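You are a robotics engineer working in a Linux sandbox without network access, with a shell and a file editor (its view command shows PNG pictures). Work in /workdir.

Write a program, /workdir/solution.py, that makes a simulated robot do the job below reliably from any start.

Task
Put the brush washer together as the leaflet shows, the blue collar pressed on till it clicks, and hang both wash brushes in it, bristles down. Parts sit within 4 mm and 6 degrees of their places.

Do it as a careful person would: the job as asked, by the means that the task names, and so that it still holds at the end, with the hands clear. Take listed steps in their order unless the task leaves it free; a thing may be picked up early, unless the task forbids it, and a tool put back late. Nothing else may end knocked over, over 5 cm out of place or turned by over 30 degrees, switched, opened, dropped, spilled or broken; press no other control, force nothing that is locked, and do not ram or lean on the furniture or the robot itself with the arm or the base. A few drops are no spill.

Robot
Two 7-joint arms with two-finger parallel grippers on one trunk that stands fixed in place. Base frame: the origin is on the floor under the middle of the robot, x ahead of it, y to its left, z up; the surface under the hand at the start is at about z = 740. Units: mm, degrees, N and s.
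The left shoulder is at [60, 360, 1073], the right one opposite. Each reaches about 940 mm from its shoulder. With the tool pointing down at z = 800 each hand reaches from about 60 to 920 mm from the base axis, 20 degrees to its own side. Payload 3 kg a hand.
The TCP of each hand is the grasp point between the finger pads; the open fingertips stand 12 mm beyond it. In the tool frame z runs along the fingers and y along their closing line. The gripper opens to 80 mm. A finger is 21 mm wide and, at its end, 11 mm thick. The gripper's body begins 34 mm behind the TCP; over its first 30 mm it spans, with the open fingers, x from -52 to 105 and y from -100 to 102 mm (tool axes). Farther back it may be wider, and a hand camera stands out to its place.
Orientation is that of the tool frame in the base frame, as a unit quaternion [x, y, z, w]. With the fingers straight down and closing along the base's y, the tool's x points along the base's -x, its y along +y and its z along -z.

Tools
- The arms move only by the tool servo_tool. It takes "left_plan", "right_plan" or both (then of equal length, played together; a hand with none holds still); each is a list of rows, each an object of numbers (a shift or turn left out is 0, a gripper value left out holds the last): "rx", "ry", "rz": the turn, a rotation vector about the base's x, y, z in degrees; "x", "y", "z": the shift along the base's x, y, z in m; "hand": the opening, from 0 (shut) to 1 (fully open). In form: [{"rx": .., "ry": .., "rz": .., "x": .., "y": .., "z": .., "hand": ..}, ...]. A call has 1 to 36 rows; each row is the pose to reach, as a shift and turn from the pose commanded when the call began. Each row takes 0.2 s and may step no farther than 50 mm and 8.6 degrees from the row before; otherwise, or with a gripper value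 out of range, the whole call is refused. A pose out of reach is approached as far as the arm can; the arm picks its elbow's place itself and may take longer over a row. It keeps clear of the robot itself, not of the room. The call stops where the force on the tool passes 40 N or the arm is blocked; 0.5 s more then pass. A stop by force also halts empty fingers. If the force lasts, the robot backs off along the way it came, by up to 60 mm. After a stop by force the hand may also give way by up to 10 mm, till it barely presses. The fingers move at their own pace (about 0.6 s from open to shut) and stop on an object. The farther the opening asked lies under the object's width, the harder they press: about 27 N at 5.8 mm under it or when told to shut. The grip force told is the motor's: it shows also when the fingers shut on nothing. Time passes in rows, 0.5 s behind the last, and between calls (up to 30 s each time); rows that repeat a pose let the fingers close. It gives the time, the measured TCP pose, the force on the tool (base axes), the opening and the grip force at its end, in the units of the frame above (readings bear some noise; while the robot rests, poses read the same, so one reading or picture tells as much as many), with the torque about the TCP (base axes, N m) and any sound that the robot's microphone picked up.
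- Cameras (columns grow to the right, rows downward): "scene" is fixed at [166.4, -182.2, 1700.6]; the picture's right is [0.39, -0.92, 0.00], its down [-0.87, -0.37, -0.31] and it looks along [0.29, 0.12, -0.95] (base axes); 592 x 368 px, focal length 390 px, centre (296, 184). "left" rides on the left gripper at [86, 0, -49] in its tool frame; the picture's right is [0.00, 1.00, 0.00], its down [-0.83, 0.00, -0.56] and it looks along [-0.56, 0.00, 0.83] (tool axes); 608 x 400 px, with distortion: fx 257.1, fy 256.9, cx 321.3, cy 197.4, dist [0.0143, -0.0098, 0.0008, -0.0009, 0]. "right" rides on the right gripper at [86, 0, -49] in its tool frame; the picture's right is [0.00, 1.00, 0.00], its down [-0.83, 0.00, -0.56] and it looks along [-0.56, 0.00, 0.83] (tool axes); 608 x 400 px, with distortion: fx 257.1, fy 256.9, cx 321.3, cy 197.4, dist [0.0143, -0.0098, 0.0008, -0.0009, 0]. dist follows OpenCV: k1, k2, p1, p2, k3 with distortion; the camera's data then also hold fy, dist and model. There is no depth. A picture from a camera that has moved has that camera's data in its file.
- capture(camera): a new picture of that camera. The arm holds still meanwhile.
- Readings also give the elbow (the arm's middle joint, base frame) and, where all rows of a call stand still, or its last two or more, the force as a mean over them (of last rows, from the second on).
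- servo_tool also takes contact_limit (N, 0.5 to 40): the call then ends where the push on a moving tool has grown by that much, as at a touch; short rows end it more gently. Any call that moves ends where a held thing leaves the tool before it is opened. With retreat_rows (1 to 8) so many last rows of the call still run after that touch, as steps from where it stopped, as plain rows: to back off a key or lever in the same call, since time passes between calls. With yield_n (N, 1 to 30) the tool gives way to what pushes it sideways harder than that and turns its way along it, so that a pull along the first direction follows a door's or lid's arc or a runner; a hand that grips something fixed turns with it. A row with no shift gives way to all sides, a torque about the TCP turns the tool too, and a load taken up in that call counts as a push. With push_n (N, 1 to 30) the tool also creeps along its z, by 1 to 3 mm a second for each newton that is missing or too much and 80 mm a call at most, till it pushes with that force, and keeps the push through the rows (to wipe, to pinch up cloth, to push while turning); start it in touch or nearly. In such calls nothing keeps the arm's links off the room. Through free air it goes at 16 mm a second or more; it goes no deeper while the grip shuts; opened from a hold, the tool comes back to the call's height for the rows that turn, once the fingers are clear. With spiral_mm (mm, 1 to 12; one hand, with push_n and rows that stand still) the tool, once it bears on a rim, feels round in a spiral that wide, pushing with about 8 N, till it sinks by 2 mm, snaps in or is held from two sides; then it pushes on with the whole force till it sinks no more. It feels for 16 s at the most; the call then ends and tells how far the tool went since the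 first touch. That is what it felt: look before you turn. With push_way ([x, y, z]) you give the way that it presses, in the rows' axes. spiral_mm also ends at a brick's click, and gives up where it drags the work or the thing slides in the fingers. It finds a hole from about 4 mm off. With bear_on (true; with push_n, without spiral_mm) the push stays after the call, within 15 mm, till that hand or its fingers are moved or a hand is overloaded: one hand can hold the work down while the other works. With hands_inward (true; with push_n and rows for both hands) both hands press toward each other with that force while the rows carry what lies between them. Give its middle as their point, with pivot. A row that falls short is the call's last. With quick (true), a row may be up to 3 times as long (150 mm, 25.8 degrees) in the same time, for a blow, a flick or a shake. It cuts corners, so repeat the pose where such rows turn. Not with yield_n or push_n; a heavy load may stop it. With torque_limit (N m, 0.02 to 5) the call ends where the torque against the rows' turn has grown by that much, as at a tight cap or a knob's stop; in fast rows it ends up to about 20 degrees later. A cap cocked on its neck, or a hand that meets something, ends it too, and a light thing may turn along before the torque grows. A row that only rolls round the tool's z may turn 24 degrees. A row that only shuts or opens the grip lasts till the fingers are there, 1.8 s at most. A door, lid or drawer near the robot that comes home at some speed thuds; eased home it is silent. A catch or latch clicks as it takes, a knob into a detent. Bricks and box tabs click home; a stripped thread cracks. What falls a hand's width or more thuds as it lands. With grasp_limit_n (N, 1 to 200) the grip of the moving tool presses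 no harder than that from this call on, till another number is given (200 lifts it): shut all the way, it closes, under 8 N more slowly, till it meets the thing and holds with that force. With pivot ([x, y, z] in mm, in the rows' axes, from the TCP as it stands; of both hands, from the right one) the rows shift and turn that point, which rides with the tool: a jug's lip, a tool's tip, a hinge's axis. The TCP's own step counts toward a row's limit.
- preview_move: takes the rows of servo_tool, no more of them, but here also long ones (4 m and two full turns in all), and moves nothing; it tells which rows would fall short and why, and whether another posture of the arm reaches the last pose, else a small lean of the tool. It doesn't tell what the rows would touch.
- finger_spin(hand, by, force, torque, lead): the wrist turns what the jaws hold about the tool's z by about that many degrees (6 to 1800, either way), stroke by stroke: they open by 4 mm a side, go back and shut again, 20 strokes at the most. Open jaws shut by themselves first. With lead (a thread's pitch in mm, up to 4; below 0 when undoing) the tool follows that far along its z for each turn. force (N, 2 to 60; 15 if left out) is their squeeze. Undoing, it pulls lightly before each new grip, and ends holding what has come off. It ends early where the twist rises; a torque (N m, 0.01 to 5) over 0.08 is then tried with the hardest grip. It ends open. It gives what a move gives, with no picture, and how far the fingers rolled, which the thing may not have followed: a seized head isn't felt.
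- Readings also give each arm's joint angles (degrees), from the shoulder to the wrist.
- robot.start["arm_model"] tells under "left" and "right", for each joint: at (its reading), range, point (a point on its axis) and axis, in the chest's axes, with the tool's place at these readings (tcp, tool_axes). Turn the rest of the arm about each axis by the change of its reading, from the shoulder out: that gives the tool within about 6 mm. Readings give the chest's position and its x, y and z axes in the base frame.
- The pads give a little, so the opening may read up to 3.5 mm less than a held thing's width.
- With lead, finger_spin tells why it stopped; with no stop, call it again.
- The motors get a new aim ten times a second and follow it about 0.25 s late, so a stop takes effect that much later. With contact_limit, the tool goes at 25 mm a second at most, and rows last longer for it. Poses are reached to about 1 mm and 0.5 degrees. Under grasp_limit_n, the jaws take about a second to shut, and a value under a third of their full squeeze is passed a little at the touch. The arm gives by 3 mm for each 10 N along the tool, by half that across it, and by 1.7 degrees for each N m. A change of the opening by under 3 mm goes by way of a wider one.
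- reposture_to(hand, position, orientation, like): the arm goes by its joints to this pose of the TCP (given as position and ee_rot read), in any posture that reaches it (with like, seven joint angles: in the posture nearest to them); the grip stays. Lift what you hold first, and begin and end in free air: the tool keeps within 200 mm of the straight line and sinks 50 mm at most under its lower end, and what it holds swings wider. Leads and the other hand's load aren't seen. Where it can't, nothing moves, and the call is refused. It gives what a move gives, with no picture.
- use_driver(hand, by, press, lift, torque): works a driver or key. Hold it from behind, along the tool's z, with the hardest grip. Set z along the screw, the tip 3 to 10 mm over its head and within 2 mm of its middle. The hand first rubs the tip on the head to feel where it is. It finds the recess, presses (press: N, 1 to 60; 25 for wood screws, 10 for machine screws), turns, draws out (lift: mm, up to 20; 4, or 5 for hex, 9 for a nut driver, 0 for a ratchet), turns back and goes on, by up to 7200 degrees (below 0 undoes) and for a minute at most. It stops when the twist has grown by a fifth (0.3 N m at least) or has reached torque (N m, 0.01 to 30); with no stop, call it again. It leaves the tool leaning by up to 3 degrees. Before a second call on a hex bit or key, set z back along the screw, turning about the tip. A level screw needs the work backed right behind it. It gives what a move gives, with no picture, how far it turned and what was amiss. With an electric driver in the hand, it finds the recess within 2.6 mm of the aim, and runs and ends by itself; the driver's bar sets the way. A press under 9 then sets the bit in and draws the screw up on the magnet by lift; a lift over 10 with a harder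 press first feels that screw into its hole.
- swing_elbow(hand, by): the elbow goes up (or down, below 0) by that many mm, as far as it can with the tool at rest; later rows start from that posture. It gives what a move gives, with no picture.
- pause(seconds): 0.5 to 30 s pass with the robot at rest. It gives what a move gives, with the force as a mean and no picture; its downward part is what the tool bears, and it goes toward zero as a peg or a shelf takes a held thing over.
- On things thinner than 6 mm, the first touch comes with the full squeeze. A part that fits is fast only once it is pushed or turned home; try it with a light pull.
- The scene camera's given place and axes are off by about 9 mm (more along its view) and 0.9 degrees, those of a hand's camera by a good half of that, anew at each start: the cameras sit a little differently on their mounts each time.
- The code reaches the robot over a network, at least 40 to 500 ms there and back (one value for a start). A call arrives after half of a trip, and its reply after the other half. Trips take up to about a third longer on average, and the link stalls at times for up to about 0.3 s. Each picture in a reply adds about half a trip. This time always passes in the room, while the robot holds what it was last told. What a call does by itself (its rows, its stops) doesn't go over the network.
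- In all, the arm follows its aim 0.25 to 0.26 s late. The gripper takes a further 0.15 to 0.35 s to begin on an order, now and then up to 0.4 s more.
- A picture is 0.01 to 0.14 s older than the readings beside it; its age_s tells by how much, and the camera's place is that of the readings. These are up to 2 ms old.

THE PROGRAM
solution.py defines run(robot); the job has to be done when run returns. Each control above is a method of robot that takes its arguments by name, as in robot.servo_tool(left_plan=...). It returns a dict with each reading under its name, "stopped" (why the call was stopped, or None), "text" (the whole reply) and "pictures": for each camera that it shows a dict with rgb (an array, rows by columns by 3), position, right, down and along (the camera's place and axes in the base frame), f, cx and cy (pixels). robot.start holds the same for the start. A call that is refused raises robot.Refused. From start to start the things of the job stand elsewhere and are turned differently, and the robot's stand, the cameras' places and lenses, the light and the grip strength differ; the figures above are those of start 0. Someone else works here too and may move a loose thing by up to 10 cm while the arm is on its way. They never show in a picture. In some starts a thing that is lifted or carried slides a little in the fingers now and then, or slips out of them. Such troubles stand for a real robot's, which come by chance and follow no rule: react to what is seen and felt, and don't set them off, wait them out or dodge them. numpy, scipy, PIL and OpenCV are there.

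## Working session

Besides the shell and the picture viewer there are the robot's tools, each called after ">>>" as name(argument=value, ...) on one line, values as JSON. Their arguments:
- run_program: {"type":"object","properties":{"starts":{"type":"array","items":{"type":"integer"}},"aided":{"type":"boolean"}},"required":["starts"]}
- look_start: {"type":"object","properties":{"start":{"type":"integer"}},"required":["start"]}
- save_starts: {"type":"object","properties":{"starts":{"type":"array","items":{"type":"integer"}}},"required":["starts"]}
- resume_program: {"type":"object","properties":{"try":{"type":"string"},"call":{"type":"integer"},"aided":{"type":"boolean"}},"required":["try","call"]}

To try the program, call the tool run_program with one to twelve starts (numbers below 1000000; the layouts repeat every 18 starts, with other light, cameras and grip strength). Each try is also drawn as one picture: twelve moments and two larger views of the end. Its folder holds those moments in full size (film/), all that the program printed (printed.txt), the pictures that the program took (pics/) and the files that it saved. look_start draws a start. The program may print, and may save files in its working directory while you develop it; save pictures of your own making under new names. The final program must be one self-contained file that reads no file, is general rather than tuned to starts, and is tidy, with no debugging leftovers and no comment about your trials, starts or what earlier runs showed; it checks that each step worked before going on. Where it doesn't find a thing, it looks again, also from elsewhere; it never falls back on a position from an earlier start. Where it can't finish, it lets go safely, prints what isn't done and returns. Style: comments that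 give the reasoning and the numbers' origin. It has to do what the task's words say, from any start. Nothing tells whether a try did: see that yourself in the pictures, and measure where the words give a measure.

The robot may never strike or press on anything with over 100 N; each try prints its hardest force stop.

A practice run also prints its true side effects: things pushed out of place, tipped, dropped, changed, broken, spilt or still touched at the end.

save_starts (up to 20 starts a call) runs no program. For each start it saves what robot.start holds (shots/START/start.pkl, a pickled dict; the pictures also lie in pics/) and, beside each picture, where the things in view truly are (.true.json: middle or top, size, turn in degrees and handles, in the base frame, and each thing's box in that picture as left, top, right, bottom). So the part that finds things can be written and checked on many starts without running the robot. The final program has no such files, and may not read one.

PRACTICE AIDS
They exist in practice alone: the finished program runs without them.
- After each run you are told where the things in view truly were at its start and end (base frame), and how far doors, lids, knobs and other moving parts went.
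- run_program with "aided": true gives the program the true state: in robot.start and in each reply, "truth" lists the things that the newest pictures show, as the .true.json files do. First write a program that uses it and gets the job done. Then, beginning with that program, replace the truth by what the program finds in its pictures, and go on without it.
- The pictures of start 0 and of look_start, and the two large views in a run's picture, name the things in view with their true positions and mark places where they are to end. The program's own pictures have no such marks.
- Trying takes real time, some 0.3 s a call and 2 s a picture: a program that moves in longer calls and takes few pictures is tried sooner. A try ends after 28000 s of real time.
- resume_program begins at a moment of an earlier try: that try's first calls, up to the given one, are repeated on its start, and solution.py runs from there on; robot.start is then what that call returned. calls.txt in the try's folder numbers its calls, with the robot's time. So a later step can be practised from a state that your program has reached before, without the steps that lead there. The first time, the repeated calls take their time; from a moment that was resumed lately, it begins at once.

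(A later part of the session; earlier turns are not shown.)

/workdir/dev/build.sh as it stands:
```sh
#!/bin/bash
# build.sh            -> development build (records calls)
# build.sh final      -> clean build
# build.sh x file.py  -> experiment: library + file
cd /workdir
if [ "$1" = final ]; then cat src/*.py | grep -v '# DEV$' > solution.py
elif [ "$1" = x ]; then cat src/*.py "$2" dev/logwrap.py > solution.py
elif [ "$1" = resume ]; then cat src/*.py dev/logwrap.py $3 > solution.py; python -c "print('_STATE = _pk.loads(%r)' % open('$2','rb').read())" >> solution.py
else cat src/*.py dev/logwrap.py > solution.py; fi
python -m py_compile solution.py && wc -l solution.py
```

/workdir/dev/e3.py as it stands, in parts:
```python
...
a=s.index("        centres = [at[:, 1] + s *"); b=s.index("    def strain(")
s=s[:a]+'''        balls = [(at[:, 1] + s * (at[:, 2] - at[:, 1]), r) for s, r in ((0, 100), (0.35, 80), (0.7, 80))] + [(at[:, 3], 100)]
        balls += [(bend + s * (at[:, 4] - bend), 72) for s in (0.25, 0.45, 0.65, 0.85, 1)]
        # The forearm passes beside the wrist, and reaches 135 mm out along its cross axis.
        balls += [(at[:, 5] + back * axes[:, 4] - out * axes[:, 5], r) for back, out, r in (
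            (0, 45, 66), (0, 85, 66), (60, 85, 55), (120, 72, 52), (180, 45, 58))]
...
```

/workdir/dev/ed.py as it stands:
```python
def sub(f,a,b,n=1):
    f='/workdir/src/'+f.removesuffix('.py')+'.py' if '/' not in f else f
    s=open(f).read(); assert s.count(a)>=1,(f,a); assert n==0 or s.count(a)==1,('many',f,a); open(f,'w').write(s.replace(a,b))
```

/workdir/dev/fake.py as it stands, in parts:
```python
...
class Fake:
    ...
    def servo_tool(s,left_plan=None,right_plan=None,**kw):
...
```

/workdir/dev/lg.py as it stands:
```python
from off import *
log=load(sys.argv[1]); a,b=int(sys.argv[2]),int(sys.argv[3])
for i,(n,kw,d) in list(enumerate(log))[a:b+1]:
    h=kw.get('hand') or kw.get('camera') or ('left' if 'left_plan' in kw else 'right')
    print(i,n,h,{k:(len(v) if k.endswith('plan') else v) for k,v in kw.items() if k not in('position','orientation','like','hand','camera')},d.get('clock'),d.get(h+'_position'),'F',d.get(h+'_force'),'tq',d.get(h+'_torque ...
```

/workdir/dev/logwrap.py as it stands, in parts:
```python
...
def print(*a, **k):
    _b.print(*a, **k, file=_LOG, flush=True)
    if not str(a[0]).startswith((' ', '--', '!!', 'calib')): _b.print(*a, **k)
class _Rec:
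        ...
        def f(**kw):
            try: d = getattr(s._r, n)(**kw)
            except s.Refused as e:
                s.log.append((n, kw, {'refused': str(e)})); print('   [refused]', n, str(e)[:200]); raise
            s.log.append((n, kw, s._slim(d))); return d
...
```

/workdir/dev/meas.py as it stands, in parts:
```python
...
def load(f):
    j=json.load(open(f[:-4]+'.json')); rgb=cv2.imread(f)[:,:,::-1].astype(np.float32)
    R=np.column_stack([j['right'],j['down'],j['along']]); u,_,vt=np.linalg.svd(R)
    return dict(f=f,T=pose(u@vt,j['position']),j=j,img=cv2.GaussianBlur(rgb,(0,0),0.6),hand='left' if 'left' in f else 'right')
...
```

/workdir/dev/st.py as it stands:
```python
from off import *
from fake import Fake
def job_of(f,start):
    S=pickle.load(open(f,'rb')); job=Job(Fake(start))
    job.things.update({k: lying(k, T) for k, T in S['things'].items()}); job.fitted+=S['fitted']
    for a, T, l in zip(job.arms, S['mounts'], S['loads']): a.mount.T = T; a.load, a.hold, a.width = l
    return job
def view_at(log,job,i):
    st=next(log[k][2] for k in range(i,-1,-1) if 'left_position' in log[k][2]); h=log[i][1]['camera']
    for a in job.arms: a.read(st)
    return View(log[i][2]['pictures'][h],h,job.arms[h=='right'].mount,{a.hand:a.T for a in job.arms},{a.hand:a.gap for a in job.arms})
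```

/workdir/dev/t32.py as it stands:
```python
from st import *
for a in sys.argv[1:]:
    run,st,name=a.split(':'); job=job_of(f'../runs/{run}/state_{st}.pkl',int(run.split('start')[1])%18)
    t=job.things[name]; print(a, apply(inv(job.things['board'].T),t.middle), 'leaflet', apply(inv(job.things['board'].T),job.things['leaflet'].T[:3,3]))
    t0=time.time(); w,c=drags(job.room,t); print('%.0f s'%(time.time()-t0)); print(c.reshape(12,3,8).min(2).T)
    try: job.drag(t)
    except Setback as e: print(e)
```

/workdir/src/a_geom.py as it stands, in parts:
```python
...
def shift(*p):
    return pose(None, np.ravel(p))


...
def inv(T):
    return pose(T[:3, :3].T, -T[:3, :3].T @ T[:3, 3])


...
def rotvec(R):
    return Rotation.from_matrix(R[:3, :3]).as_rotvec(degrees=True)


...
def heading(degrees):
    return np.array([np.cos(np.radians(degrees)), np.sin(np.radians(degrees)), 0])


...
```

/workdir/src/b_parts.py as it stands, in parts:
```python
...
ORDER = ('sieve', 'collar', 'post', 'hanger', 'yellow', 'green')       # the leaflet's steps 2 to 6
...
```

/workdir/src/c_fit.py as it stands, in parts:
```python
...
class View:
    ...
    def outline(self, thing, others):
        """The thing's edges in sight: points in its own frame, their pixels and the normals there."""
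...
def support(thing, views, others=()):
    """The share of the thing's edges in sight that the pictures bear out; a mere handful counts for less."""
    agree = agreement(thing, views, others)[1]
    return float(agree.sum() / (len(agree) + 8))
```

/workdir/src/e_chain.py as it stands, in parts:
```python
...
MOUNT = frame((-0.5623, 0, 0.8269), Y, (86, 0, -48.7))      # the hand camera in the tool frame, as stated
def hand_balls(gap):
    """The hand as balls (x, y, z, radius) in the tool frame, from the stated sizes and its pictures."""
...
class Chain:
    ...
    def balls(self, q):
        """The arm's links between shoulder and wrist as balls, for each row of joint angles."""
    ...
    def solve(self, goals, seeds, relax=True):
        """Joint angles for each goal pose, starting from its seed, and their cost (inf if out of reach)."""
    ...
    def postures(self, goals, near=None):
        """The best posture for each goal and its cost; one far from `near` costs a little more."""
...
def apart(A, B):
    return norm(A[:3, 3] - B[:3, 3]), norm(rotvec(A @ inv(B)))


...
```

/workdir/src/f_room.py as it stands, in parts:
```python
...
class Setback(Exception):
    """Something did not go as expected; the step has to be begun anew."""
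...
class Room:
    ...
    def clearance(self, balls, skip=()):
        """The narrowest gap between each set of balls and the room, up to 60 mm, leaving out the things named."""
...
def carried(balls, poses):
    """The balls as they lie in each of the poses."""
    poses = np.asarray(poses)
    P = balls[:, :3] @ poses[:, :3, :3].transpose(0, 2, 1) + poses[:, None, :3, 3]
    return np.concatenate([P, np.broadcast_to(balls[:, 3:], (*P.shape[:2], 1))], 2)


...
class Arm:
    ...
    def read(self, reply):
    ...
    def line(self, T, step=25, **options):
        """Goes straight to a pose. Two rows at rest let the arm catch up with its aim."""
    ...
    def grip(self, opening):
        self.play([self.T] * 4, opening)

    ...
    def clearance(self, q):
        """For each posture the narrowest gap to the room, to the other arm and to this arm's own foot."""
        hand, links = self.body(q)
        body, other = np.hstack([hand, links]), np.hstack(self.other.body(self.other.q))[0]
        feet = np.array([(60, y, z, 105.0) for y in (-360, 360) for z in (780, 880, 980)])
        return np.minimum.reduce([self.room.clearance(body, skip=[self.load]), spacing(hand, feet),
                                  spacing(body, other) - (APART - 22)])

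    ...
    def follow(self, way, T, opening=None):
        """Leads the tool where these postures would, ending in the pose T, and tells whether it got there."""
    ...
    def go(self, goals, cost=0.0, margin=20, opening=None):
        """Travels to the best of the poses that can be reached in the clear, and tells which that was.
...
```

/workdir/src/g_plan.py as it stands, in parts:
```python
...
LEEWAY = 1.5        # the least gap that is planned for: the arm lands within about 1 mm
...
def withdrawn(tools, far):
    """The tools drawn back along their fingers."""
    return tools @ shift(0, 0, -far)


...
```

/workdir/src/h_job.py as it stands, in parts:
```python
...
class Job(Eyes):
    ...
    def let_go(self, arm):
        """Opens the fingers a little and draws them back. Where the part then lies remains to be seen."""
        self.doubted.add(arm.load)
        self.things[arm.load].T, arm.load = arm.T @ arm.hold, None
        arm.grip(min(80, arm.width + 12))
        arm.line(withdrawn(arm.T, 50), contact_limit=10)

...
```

```bash
cd /workdir/dev; python - <<'E'
from ed import sub
sub('g_plan','''    ways, cost = [], []
    for way, far in itertools''','''    # The fingertips are wider than the part, so they are set off toward its freer side.
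    touch = max((top + 12 * Z + 4 * heading(way) for way in range(0, 360, 30)),
                key=lambda point: room.clearance(np.array([(*point, 0)]), skip=[name]))
    ways, cost = [], []
    for way, far in itertools''')
sub('g_plan',"shift(top + 12 * Z + 4 * along) @ turn","shift(touch) @ turn")
sub('g_plan','''            # The fingertips are wider than the part; they may brush over the board's edge beside it.
            fits = room.clearance(carried(hand_balls(0), shift(0, 0, 4) @ ways[-1]), skip=[name]).min() > LEEWAY
''','''            fits = room.clearance(carried(hand_balls(0), ways[-1]), skip=[name]).min() > LEEWAY
''')
E
OMP_NUM_THREADS=1 python t32.py 030_start77:88:post 030_start68:144:post 023_start64:245:post 030_start75:86:post| cut -c1-160
```

```text
030_start77:88:post [175.11 144.89  -7.54] leaflet [267.14  37.17 -10.76]
19 s
[[  inf   inf   inf   inf   inf   inf   inf   inf   inf   inf   inf   inf]
 [  inf   inf   inf   inf   inf   inf   inf   inf   inf   inf   inf   inf]
 [  inf   inf   inf 18.86   inf   inf   inf   inf   inf   inf   inf   inf]]
   dragged [770.91 221.23 753.95] [770.91 221.23 759.95] [771.18 306.23 759.95] [0.2 0.3 0.4] None
030_start68:144:post [ 173.25 -135.42   -6.66] leaflet [255.84 -29.89 -11.08]
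20 s
[[inf inf inf inf inf inf inf inf inf inf inf inf]
 [inf inf inf inf inf inf inf inf inf inf inf inf]
 [inf inf inf inf inf inf inf inf inf inf inf inf]]
the right arm has no clear way
023_start64:245:post [179.07 133.26  -5.97] leaflet [254.67 -24.39 -10.7 ]
18 s
[[  inf   inf   inf   inf   inf   inf   inf   inf   inf   inf   inf   inf]
 [  inf 20.1  10.95   inf   inf   inf   inf   inf   inf   inf   inf   inf]
 [  inf   inf  8.94 11.4    inf   inf   inf   inf   inf   inf   inf   inf]]
   dragged [768.83 163.5  755.29] [768.83 163.5  761.29] [808.54 238.66 761.29] [ 0.  -1.  -0.5] None
030_start75:86:post [-66.55 249.84  -6.27] leaflet [ 244.74 -146.23  -10.59]
18 s
[[ inf  inf  inf 5.76  inf  inf  inf  inf  inf  inf  inf  inf]
 [ inf 6.33 6.33 6.33 6.33 6.33  inf  inf  inf  inf  inf  inf]
 [ inf 7.33 7.33 7.33 7.33  inf  inf  inf  inf  inf  inf  inf]]
   dragged [592.11 371.83 755.89] [592.11 371.83 761.89] [592.48 393.83 761.89] [-0.5 -0.6  0.2] None
```

```bash
cd /workdir/dev; python - <<'E'
from ed import sub
sub('g_plan',"top + 12 * Z + 4 * heading(way)","top + 12 * Z + 6 * heading(way)")
E
OMP_NUM_THREADS=1 python t32.py 030_start77:88:post 030_start68:144:post | cut -c1-160; cd ..; sed -n 83,90p runs/030_start74/log.txt | cut -c1-250; grep -n "short" runs/026_start66/log.txt -B2 | cut -c1-200; cd dev;  OMP_NUM_THREADS=1 python lg.py ../runs/030_start74 146 160 | cut -c1-260
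```

```text
030_start77:88:post [175.11 144.89  -7.54] leaflet [267.14  37.17 -10.76]
15 s
[[  inf   inf   inf   inf   inf   inf   inf   inf   inf   inf   inf   inf]
 [  inf   inf   inf   inf   inf   inf   inf   inf   inf   inf   inf   inf]
 [  inf   inf   inf 18.86   inf   inf   inf   inf   inf   inf   inf   inf]]
   dragged [772.91 221.23 753.95] [772.91 221.23 759.95] [773.18 306.23 759.95] [0.2 0.3 0.4] None
030_start68:144:post [ 173.25 -135.42   -6.66] leaflet [255.84 -29.89 -11.08]
17 s
[[ 9.44   inf   inf   inf   inf   inf   inf   inf   inf   inf   inf   inf]
 [  inf   inf   inf   inf   inf   inf   inf   inf   inf   inf  8.32   inf]
 [  inf   inf   inf   inf   inf   inf   inf   inf   inf 11.48 28.83   inf]]
   dragged [770.36 -88.27 755.58] [770.36 -88.27 761.58] [ 789.47 -129.01  761.58] [ 0.1 -0.3  0. ] None
      wedging hanger gap 5.1 [ 190.52 -143.13   49.27]
hanger: wedged on purpose
!! setback at call 154 [('left', None, 21.3, array([ 322.7,  440.9, 1089.2])), ('right', None, 30.2, array([ 676.2, -107.7,  823. ]))] {'hanger'}
      short (45.92507945039544, 0.6680579135969149) {'right hand out of reach, approached as far as the arm can': 'row 2 (row 2: joint 6 at its end (1 is at the shoulder); short by 11.0 mm and 1.0 degrees)'}
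      short (33.72015150811964, 0.8103514062298502) {'right hand out of reach, approached as far as the arm can': 'row 2 (row 2: joint 6 at its end (1 is at the shoulder); short by 12.0 mm and 1.0 degrees)'}
hanger: the right arm fell short
!! setback at call 156 [('left', None, 21.3, array([ 322.7,  440.9, 1089.2])), ('right', None, 30.2, array([ 658.7, -107. ,  835.5]))] {'hanger'}
      short (25.288023521913352, 0.5110435774347841) {'right hand out of reach, approached as far as the arm can': 'row 3 (row 3: joint 6 at its end (1 is at the shoulder); short by 6.0 mm and 1.0 degrees)'}
102-   hover h 101.9 off [ 0.2   0.14  0.    0.1   0.   -0.  ] F [-0.22  0.04 -0.23] tq [-0.02  0.01 -0.02] gap 13.2 {}
103-   lowered h -0.6 off [ 0.02 -0.63  0.    0.19  0.06 -0.  ] F [ 0.88 -1.35  3.25] tq [0. 0. 0.] gap 13.2 {}
104:      short (4.48691514684682, 0.0) {}
146 capture right {} None None F None tq None gap None  
147 servo_tool right {'right_plan': 3, 'contact_limit': 6} 386.6 [516.4, -326.8, 769.4] F [-0.8, -0.8, 0.3] tq [0.02, 0.01, 0.0] gap 34.5  
148 servo_tool right {'right_plan': 4} 388.4 [516.4, -326.8, 769.5] F [0.5, -0.1, -0.2] tq [0.0, 0.01, 0.0] gap 18.2  
149 servo_tool right {'right_plan': 7, 'contact_limit': 10} 391.9 [516.1, -325.6, 828.2] F [0.0, 0.0, -0.4] tq [-0.01, 0.01, 0.0] gap 18.2  
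150 servo_tool right {'right_plan': 24} 398.5 [702.5, -132.6, 815.0] F [-0.4, -0.3, -0.4] tq [0.01, -0.01, -0.01] gap 18.2  
151 servo_tool right {'right_plan': 4} 399.9 [718.4, -103.0, 806.4] F [0.1, -0.3, -0.3] tq [0.05, -0.01, -0.02] gap 18.2  
152 servo_tool right {'right_plan': 6, 'contact_limit': 4} 401.2 [718.6, -103.5, 799.1] F [-0.3, 0.4, -0.5] tq [0.0, 0.01, 0.0] gap 18.2 stopped in row 3 (right hand): the arm was blocked (forearm on something outside); the commanded pose is now the measured o
153 servo_tool right {'right_plan': 4} 403.0 [718.7, -103.4, 799.3] F [-0.1, 0.6, 0.2] tq [0.01, 0.02, 0.04] gap 30.2  {'the right forearm leant on something, up': '', 'stops so far': '1'}
154 servo_tool right {'right_plan': 7, 'contact_limit': 10} 405.9 [676.2, -107.7, 823.0] F [0.4, -0.1, 0.5] tq [0.0, 0.01, -0.05] gap 30.2 stopped in row 7 (right hand): the arm was blocked (forearm on something outside); the commanded pose is now the measured
155 servo_tool right {'right_plan': 7, 'contact_limit': 15} 407.0 [668.8, -107.2, 828.4] F [-0.1, 0.6, -0.1] tq [0.0, 0.0, 0.01] gap 30.2  {'right hand out of reach, approached as f': 'row 2 (row 2: joint 6 at its end (1 is at the shoulder); short by 11.0 mm a
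156 servo_tool right {'right_plan': 6, 'contact_limit': 15} 408.1 [658.7, -107.0, 835.5] F [-0.6, -0.9, 0.1] tq [-0.01, -0.01, -0.02] gap 30.2  {'right hand out of reach, approached as f': 'row 2 (row 2: joint 6 at its end (1 is at the shoulder); short by 12.0
157 servo_tool right {'right_plan': 7, 'contact_limit': 15} 409.9 [633.5, -108.3, 851.5] F [0.4, 0.5, 0.1] tq [0.01, 0.02, -0.01] gap 30.2  {'right hand out of reach, approached as f': 'row 3 (row 3: joint 6 at its end (1 is at the shoulder); short by 6.0 mm a
158 servo_tool right {'right_plan': 6, 'contact_limit': 15} 412.3 [609.4, -107.1, 862.8] F [-0.5, -0.5, -0.5] tq [-0.04, 0.03, 0.01] gap 30.2  {'stops so far': '2'}
159 servo_tool right {'right_plan': 27} 419.9 [699.0, -100.2, 890.0] F [0.6, -0.7, 0.4] tq [-0.04, 0.0, 0.02] gap 80.0  {'stops so far': '2'}
160 servo_tool right {'right_plan': 11} 422.7 [679.3, -64.4, 981.0] F [-0.1, -0.6, -1.4] tq [-0.01, -0.03, 0.03] gap 80.0  {'stops so far': '2'}
```

```bash
cd /workdir/dev; cat > t34.py <<'E'
from st import *
log=load('../runs/030_start74'); job=job_of('../runs/030_start74/state_154.pkl',74%18); a=job.arms[1]
for i in (149,150,151,152,153,154):
    d=log[i][2]; a.read(d); b=a.chain.balls(a.q)[0]
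    print(i,a.q,job.room.clearance(b[:,None],skip=['hanger']).round(), [k+str(v) for k,v in d.items() if 'leant' in k])
    if i==151: print('   best', a.chain.postures([a.T],a.q)[0], b[9:].round())
print({k:t.middle for k,t in job.things.items()},job.fitted)
E
OMP_NUM_THREADS=1 python t34.py | cut -c1-300; grep -l "leant" ../runs/0[12]*/log.txt ../runs/0[12]*/printed.txt; grep -n "follow right" ../runs/030_start74/log.txt | head
```

```text
../runs/016_start25/log.txt
../runs/016_start25/printed.txt
2:      follow right [ 66.  -4. -26. 156.  43.  16. -81.] [ 29.  -4.  11. 155.  49.  19. -85.] (2.021037312505288, 0.4536991929109867) False
64:      follow right [  37.   10.  -22.  135.   53.   49. -131.] [  12.    9.    4.  136.   49.   46. -129.] (3.2665906670471263, 0.6770436098313368) False
82:      follow right [ 78.  89. -71. 110. -22. -32. -77.] [  19.   43.    4.  103. -140.   32.  -27.] (2.553383122743266, 0.1957159603249017) False
92:      follow right [ 73.  50. -65.  88.  46.  72.  52.] [22. 28.  5. 92. -3. 59. 78.] (3.4006640572649576, 0.675911528026272) False
99:      follow right [ -38.   20.   77.  129.  -26.   50. -183.] [  19.    5.   19.  130.   -3.   45. -200.] (1.9356883015736526, 0.5465660230676822) False
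116:      follow right [ 22.  64.  50.  82. -47.  60. -99.] [  49.   49.   13.   86.   -7.   49. -119.] (2.466901079185098, 0.10012713284058623) False
124:      follow right [ 32.  60.  34.  74. -36.  57. -18.] [ 48.  54.  10.  75. -10.  52. -29.] (1.965072843293971, 0.22921742689189067) False
145:      follow right [  37.   15.  -16.  145. -143.   13.  -17.] [  11.   14.    8.  147. -136.   17.  -28.] (1.074833845984996, 0.29192280747909904) False
154:      follow right [-16.  38.  32. 100. -20.  45. -51.] [ 10.  33.   3. 101.   5.  43. -67.] (1.1992776089547765, 0.3530435924835183) False
161:      follow right [-13.  37.  28. 101. -16.  44. -54.] [ 10.  33.   3. 101.   5.  44. -67.] (1.8776457744991337, 0.34421777952993676) FalseTraceback (most recent call last):
  File "/workdir/dev/t34.py", line 2, in <module>
    log=load('../runs/030_start74'); job=job_of('../runs/030_start74/state_154.pkl',74%18); a=job.arms[1]
                                         ~~~~~~^^^^^^^^^^^^^^^^^^^^^^^^^^^^^^^^^^^^^^^^^^^
  File "/workdir/dev/st.py", line 4, in job_of
    S=pickle.load(open(f,'rb')); job=Job(Fake(start))
                  ~~~~^^^^^^^^
FileNotFoundError: [Errno 2] No such file or directory: '../runs/030_start74/state_154.pkl'
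```

```bash
cd /workdir/dev; cat > t35.py <<'E'
# strays left standing, and the links' least clearance at the ends of calls
from st import *
for run in sys.argv[1:]:
    try: log=pickle.load(open(run+'/calls.pkl','rb'))
    except Exception: continue
    fs=sorted(glob.glob(run+'/state_*.pkl'),key=lambda f:int(f.split('_')[-1][:-4])); job=job_of(fs[1],int(run.split('start')[1])%18)
    for k in ORDER: job.things.pop(k,None)
    worst=(99,0,0); 
    for i,(n,kw,d) in enumerate(log):
        if n in('servo_tool','reposture_to') and 'left_position' in d:
            a=job.arms['right_plan' in kw or kw.get('hand')=='right']; q=np.array(d[a.hand+'_joint angles']); c=job.room.clearance(a.chain.balls(q))[0]
            if c<worst[0]: worst=(round(c),i,q.round())
    nf=sum('follow' in l for l in open(run+'/log.txt')); nr=sum(n=='reposture_to' and 'refused' not in d for n,kw,d in log)
    print(run[-11:],'strays',nf,'reposed',nr,'worst',*worst)
E
OMP_NUM_THREADS=1 python t35.py ../runs/026_* ../runs/020_* ../runs/023_* ../runs/030_* | cut -c1-120
```

```text
026_start66 strays 5 reposed 5 worst 60 1 [ 28. -24.  -0. 141.  -0.  62.  28.]
026_start67 strays 5 reposed 5 worst 55 154 [ 32.  71.  20.  59.   7.  33. -60.]
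026_start68 strays 6 reposed 6 worst 60 1 [ 16. -24.  10. 142.   4.  62.  24.]
026_start69 strays 6 reposed 5 worst 60 1 [ 15. -24.  11. 142.   5.  62.  23.]
026_start70 strays 6 reposed 4 worst 60 1 [ 17. -23.   9. 141.   4.  62.  24.]
026_start71 strays 5 reposed 5 worst 60 1 [ 20. -24.   7. 142.   3.  62.  24.]
026_start72 strays 6 reposed 6 worst 60 1 [ 18. -28.   2. 145.   1.  63.  19.]
026_start73 strays 6 reposed 5 worst 60 1 [ 16. -24.  10. 142.   4.  62.  23.]
026_start74 strays 4 reposed 4 worst 51 177 [ 48.  48.   9.  96. -69.  35. -68.]
026_start75 strays 9 reposed 7 worst 60 1 [ 20. -24.   7. 142.   3.  62.  24.]
026_start76 strays 8 reposed 7 worst 44 120 [ 47.  40.  -6. 110. -61.  24. -87.]
026_start77 strays 2 reposed 2 worst 60 1 [ 18. -24.   8. 142.   4.  62.  24.]
020_start36 strays 10 reposed 9 worst 60 1 [ 18. -28.   2. 146.   1.  62.  19.]
020_start38 strays 6 reposed 5 worst 60 1 [ 17. -24.  10. 142.   4.  62.  24.]
020_start39 strays 9 reposed 7 worst 60 1 [ 14. -24.  12. 142.   5.  62.  22.]
020_start40 strays 9 reposed 10 worst 54 163 [ 46.  41.  -6. 110. -48.  25.  81.]
020_start41 strays 3 reposed 3 worst 60 1 [ 22. -24.   5. 142.   2.  62.  25.]
020_start42 strays 12 reposed 10 worst 60 172 [ 67.  53. -25.  98. -31.  12. -96.]
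020_start43 strays 2 reposed 2 worst 60 1 [ 21. -24.   6. 142.   3.  62.  25.]
020_start44 strays 6 reposed 6 worst 60 1 [ 19. -24.   8. 142.   3.  62.  24.]
020_start45 strays 6 reposed 5 worst 60 1 [ 27. -23.   0. 142.   0.  62.  27.]
020_start46 strays 10 reposed 9 worst 60 1 [ 18. -24.   9. 142.   4.  62.  24.]
020_start48 strays 8 reposed 8 worst 60 1 [ -6. -27.  30. 141.  15.  64.  15.]
020_start52 strays 7 reposed 6 worst 60 1 [ 13. -24.  13. 142.   6.  62.  22.]
023_start54 strays 4 reposed 4 worst 60 1 [ 13. -28.   6. 145.   3.  62.  17.]
023_start55 strays 9 reposed 9 worst 60 1 [ 17. -24.  10. 141.   4.  62.  24.]
023_start56 strays 8 reposed 7 worst 50 256 [ 53.  48.   3.  97. -66.  32. -68.]
023_start57 strays 10 reposed 10 worst 60 1 [ 21. -24.   6. 142.   3.  62.  25.]
023_start58 strays 13 reposed 13 worst 60 1 [ 19. -24.   8. 142.   4.  62.  24.]
023_start59 strays 13 reposed 11 worst 58 52 [  9.  40.   9. 111. -93.  19. -66.]
023_start61 strays 9 reposed 9 worst 60 1 [ 21. -23.   6. 142.   3.  62.  25.]
023_start62 strays 4 reposed 4 worst 60 1 [ 13. -24.  13. 142.   6.  62.  22.]
023_start63 strays 3 reposed 3 worst 60 1 [ 19. -24.   7. 142.   3.  62.  24.]
023_start64 strays 7 reposed 7 worst 60 1 [ 15. -24.  11. 142.   5.  62.  23.]
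023_start65 strays 4 reposed 4 worst 60 1 [ 13. -28.   6. 145.   3.  62.  16.]
030_start66 strays 9 reposed 9 worst 60 1 [ 28. -24.  -0. 142.  -0.  62.  28.]
030_start67 strays 18 reposed 18 worst 60 1 [ 19. -24.   8. 142.   4.  62.  24.]
030_start68 strays 11 reposed 11 worst 60 1 [ 16. -24.  10. 142.   4.  62.  24.]
030_start70 strays 10 reposed 8 worst 60 1 [ 17. -24.   9. 141.   4.  62.  24.]
030_start74 strays 13 reposed 9 worst -2 154 [  80.   74.  -60.  122.   -1.  -33. -108.]
030_start75 strays 11 reposed 10 worst 60 1 [ 20. -23.   7. 142.   3.  62.  25.]
030_start76 strays 13 reposed 12 worst 45 163 [ 47.  40.  -7. 110. -61.  24. -87.]
030_start77 strays 2 reposed 2 worst 60 1 [ 18. -24.   8. 142.   4.  62.  24.]
```

```bash
cd /workdir; for r in runs/016_* runs/017_* runs/018_* runs/020_* runs/026_* runs/030_*; do [ -f $r/log.txt ] && grep -A12 "lost:" $r/log.txt | awk -v r=${r#runs/} '/lost:/{if(s)print s; match($0,/\[[^]]*\]/); s=r " " substr($0,RSTART,RLENGTH); n=0} /slipped/{s=s " " $2 $3} /seated|on washer|spot /{ if(n<2){t=$0; gsub(/array|[(),]/,"",t); gsub(/  +/," ",t); s=s " |" substr(t,1,62); n++}} END{if(s)print s}'; done | cut -c1-190
```

```text
016_start22 [654.8 238.2 936.5] thecollar | spot collar 0.85 [686.32 270.18 761.48] [0. 0. 1.] | seated collar [223.51 181.24 -69.26 -0.11 0.05 0. ] in pot [1
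016_start22 [663.4  -9.3 874.2] thehanger | spot hanger 0.77 [720.05 -58.56 755.58] [-0.01 -0.02 1. ] | seated hanger [ 193.66 -43.28 -123.83 0.03 -2.46 156.39] in p
017_start34 [594.7   1.5 944.3] thesieve | on washer sieve 0.35 [-2.2 0.48 52.98 1.5 -2.6 0.09] | spot sieve 0.88 [563.95 96.61 762.87] [ 0. -0. 1.]
017_start35 [400.7   8.1 800.3] thepost | spot post 0.81 [443.79 -24.64 755.32] [-0.77 0.64 0. ] | seated post [ 75.55 19.86 -74.96] tilt 89.8
017_start35 [645.7 -40.4 893.6] thehanger | spot hanger 0.89 [ 712.48 -117.57 757.3 ] [-0. 0. 1.] | seated hanger [-127.26 166.26 -122.51] tilt 0.1
018_start24 [577.9  36.2 910.5] thecollar | on washer collar 0.03 [ 2.77 0.72 7.84 -1.94 3. -0. ] | spot collar 0.80 [642.94 95.78 766.46] [0.07 0.06 1. ]
018_start30 [574.  204.  902.8] thecollar | on washer collar 0.02 [ 0.01 2.44 9.58 -0.63 3. 0.06] | spot collar 0.83 [610.36 298.51 761.15] [-0. 0. 1.]
018_start50 [578.7 303.3 884.3] thesieve | spot sieve 0.79 [548.15 297.56 760.15] [0.07 0.26 0.96] | seated sieve [-155.27 191.09 -14.78] tilt 15.7
018_start50 [649.3  23.2 906.3] thepost | spot post 0.48 [ 506.35 -132.04 751.54] [-0.99 0.02 -0.13] | spot post 0.63 [779.99 172.11 754.46] [-0.99 0.13 -0.05]
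018_start53 [701.2  79.9 813.2] thepost | spot post 0.73 [686.95 63.51 761.12] [0.46 0.88 0.08] | seated post [-179.98 -16.86 -69.54] tilt 85.4
020_start36 [517.9   0.5 907.6] thecollar | spot collar 0.86 [553.49 105.52 761.18] [-0. -0. 1.] | seated collar [ 12.55 -201.78 -69.55] tilt 0.1
020_start36 [510.4 -30.9 903.2] thecollar | on washer collar 0.02 [0.26 2.43 9.82 0.1 3.44 0.16] | spot collar 0.81 [539.14 41.48 761.87] [0.01 0. 1. ]
020_start42 [765.  -60.2 829. ] thepost | spot post 0.66 [717.01 -1.96 759.12] [0.62 0.78 0.09] | seated post [ 98.54 -56.91 -70.26] tilt 85.1
020_start43 [435.6 116.2 944.1] thesieve | on washer sieve 0.35 [-1.1 -1.69 52.84 1.78 -1.74 0.05] | spot sieve 0.78 [455.53 272.22 786.56] [ 0.11 0.9 -0.42]
020_start48 [626.   89.  912.1] thehanger | spot hanger 0.86 [694.43 23.49 761.61] [ 0.97 -0.26 0.02] | seated hanger [-207.08 -25.66 -117.69] tilt 88.9
026_start69 [549.8  48.7 945.2] thesieve | seated sieve [1.3 0.27 0.93] tilt 0.0 | seated sieve [1.3 0.27 0.93] tilt 0.0
026_start71 [700.2  78.  810.7] thepost | spot post 0.69 [699.9 60.17 763.44] [0.03 1. 0.01] | seated post [-193.18 -11.34 -66.47] tilt 89.6
026_start72 [403.9 193.7 851.8] thesieve | spot sieve 0.80 [405.5 194.32 753.1 ] [-0. 0.01 1. ] | seated sieve [ 184.71 -228.3 -22.04] tilt 0.6
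026_start72 [490.  -87.  944.8] thesieve | on washer sieve 0.05 [ -3.31 -9.66 38.89 -20.98 7.88 -0.05] | spot sieve 0.37 [446.55 150.17 781.01] [-0. -0.78 -0.62]
026_start73 [501.   24.1 835.9] thehanger | spot hanger 0.83 [525.89 19.27 755.96] [-0. -0.01 1. ] | seated hanger [-110.94 135.81 -123.12] tilt 0.7
026_start73 [486.   27.3 835.2] thehanger | spot hanger 0.84 [512.86 20.36 756.08] [-0. -0.01 1. ] | seated hanger [-109.4 148.79 -122.99] tilt 0.4
```

```bash
cd /workdir/dev; python - <<'E'
from ed import sub
sub('c_fit','''    covariance = np.linalg.inv(information)
    for unknown in unknowns:
        unknown.doubt = covariance[column[unknown], column[unknown]]
''','')
sub('c_fit','''            information = (J.T * weight) @ J + prior
            step = np.linalg.solve(information, (J.T * weight) @ gaps - prior @ drift)
''','''            step = np.linalg.solve((J.T * weight) @ J + prior, (J.T * weight) @ gaps - prior @ drift)
''')
sub('d_find',"return min(support(pot, [view]) for view in views if len(view.outline(pot, [])[0]) > 60)","return min((support(pot, [view]) for view in views if len(view.outline(pot, [])[0]) > 60), default=0)")
sub('f_room','''            self.read(self.robot.servo_tool(**{f'{self.hand}_plan': rows}, **options))
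''','''            try:
                self.read(self.robot.servo_tool(**{f'{self.hand}_plan': rows}, **options))
            except self.robot.Refused as refusal:
                raise Setback(f'a move was refused: {refusal}') from None
''')
sub('f_room','''                if way is not None and self.follow(way, ways[batch[i], 0], opening):
                    return batch[i]
''','''                if way is not None and self.follow(way, ways[batch[i], 0], opening) and self.links_clear(ways[batch[i]]):
                    return batch[i]
''')
sub('f_room','''    def rate(self, ways):
''','''    def links_clear(self, way):
        """Whether the links stay clear of the room on a way begun in the posture that the arm has really taken."""
        q = self.chain.solve(way, [self.q] * len(way), relax=False)[0]
        return self.room.clearance(self.chain.balls(q), skip=[self.load]).min() > 10

    def rate(self, ways):
''')
sub('h_job','''            i = arm.other.go(poses, costs, opening=80)
            print('   watcher cost %.1f' % costs[i], (poses[i] @ MOUNT)[:3, 3] - mouth, 'jaw', arm.T[:3, 1], arm.other.q) # DEV
            return True # DEV
''','''            arm.other.go(poses, costs, opening=80)
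            print('   watcher', (arm.other.T @ MOUNT)[:3, 3] - mouth, 'jaw', arm.T[:3, 1], arm.other.q) # DEV
''')
sub('h_job','''        self.let_go(giver)
        self.doubted.discard('collar')
        taker.line(withdrawn(taker.T, 60), contact_limit=10)
''','''        giver.load = None
        giver.grip(14)
        for arm in (giver, taker):
            arm.line(withdrawn(arm.T, 55), contact_limit=10)
''')
sub('h_job','''        for arm in self.arms:
            if arm.load:
                near =''','''        for arm in sorted(self.arms, key=lambda arm: bool(arm.load)):       # an empty one may be in the other's way
            if arm.load:
                near =''')
sub('h_job','''            except Setback as setback:
                print(f'{step}: {setback}')
''','''            except (Setback, ValueError) as setback:        # the latter where pictures give the sums nothing to go on
                if not isinstance(setback, Setback): print(_tb.format_exc()) # DEV
                print(f'{step}: {setback}')
''')
E
cd ..; cat > dev/x_late.py <<'E'


# ---- development only: let go of parts near the end of their way, to rehearse the recovery
_rng = np.random.default_rng()
_LEFT = {n: _rng.uniform(0, 70) for n in ('collar', 'post', 'hanger')}
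_play, _bring = Arm.play, Job.bring
_ON = []
def _bringing(self, arm):
    _ON[:] = [arm]
    try: return _bring(self, arm)
    finally: _ON.clear()
def _dropping(self, poses, opening=None, **options):
    globals()['_MAXN'] = 14
    poses, name = list(poses), self.load
    if name in _LEFT and self in _ON:
        far = _LEFT.pop(name)
        i = next(i for i, T in enumerate(poses) if apart(T, poses[-1])[0] <= far)
        print('      letting go of', name, 'at', poses[i][:3, 3], 'from the end', far)
        start, rows = self.T, []
        if i > 30: _play(self, poses[:i - 30], opening, **options); poses, i, start = poses[i - 30:], 30, self.T
        for k, T in enumerate((poses + [poses[-1]] * 5)[:i + 5]):
            step = np.r_[(T[:3, 3] - start[:3, 3]) / 1000, rotvec(T @ inv(start))]
            rows.append(dict(zip(('x', 'y', 'z', 'rx', 'ry', 'rz'), step.tolist())))
            if k >= i - 1: rows[-1]['hand'] = min(80, self.width + 8) / 80
        self.read(self.robot.servo_tool(**{f'{self.hand}_plan': rows}))
        _play(self, [self.T] * 5, 0)
        return
    return _play(self, poses, opening, **options)
Arm.play, Job.bring = _dropping, _bringing
E
dev/build.sh x dev/x_late.py; cd dev; OMP_NUM_THREADS=1 timeout 400 python t4.py 3 2>&1 | tail -12 | cut -c1-160
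```

```text
2059 solution.py
start 3: NOWATCH sie l 1.6 z77/0 g60/14 | NOWATCH col l 2.7 z25/0 g9/5 | NOWATCH pos l 5.5 z120/57 g5/43 | NOWATCH han r 3.9 z25/0 g13/10 | NOWATCH yel r 5.3 z1
```

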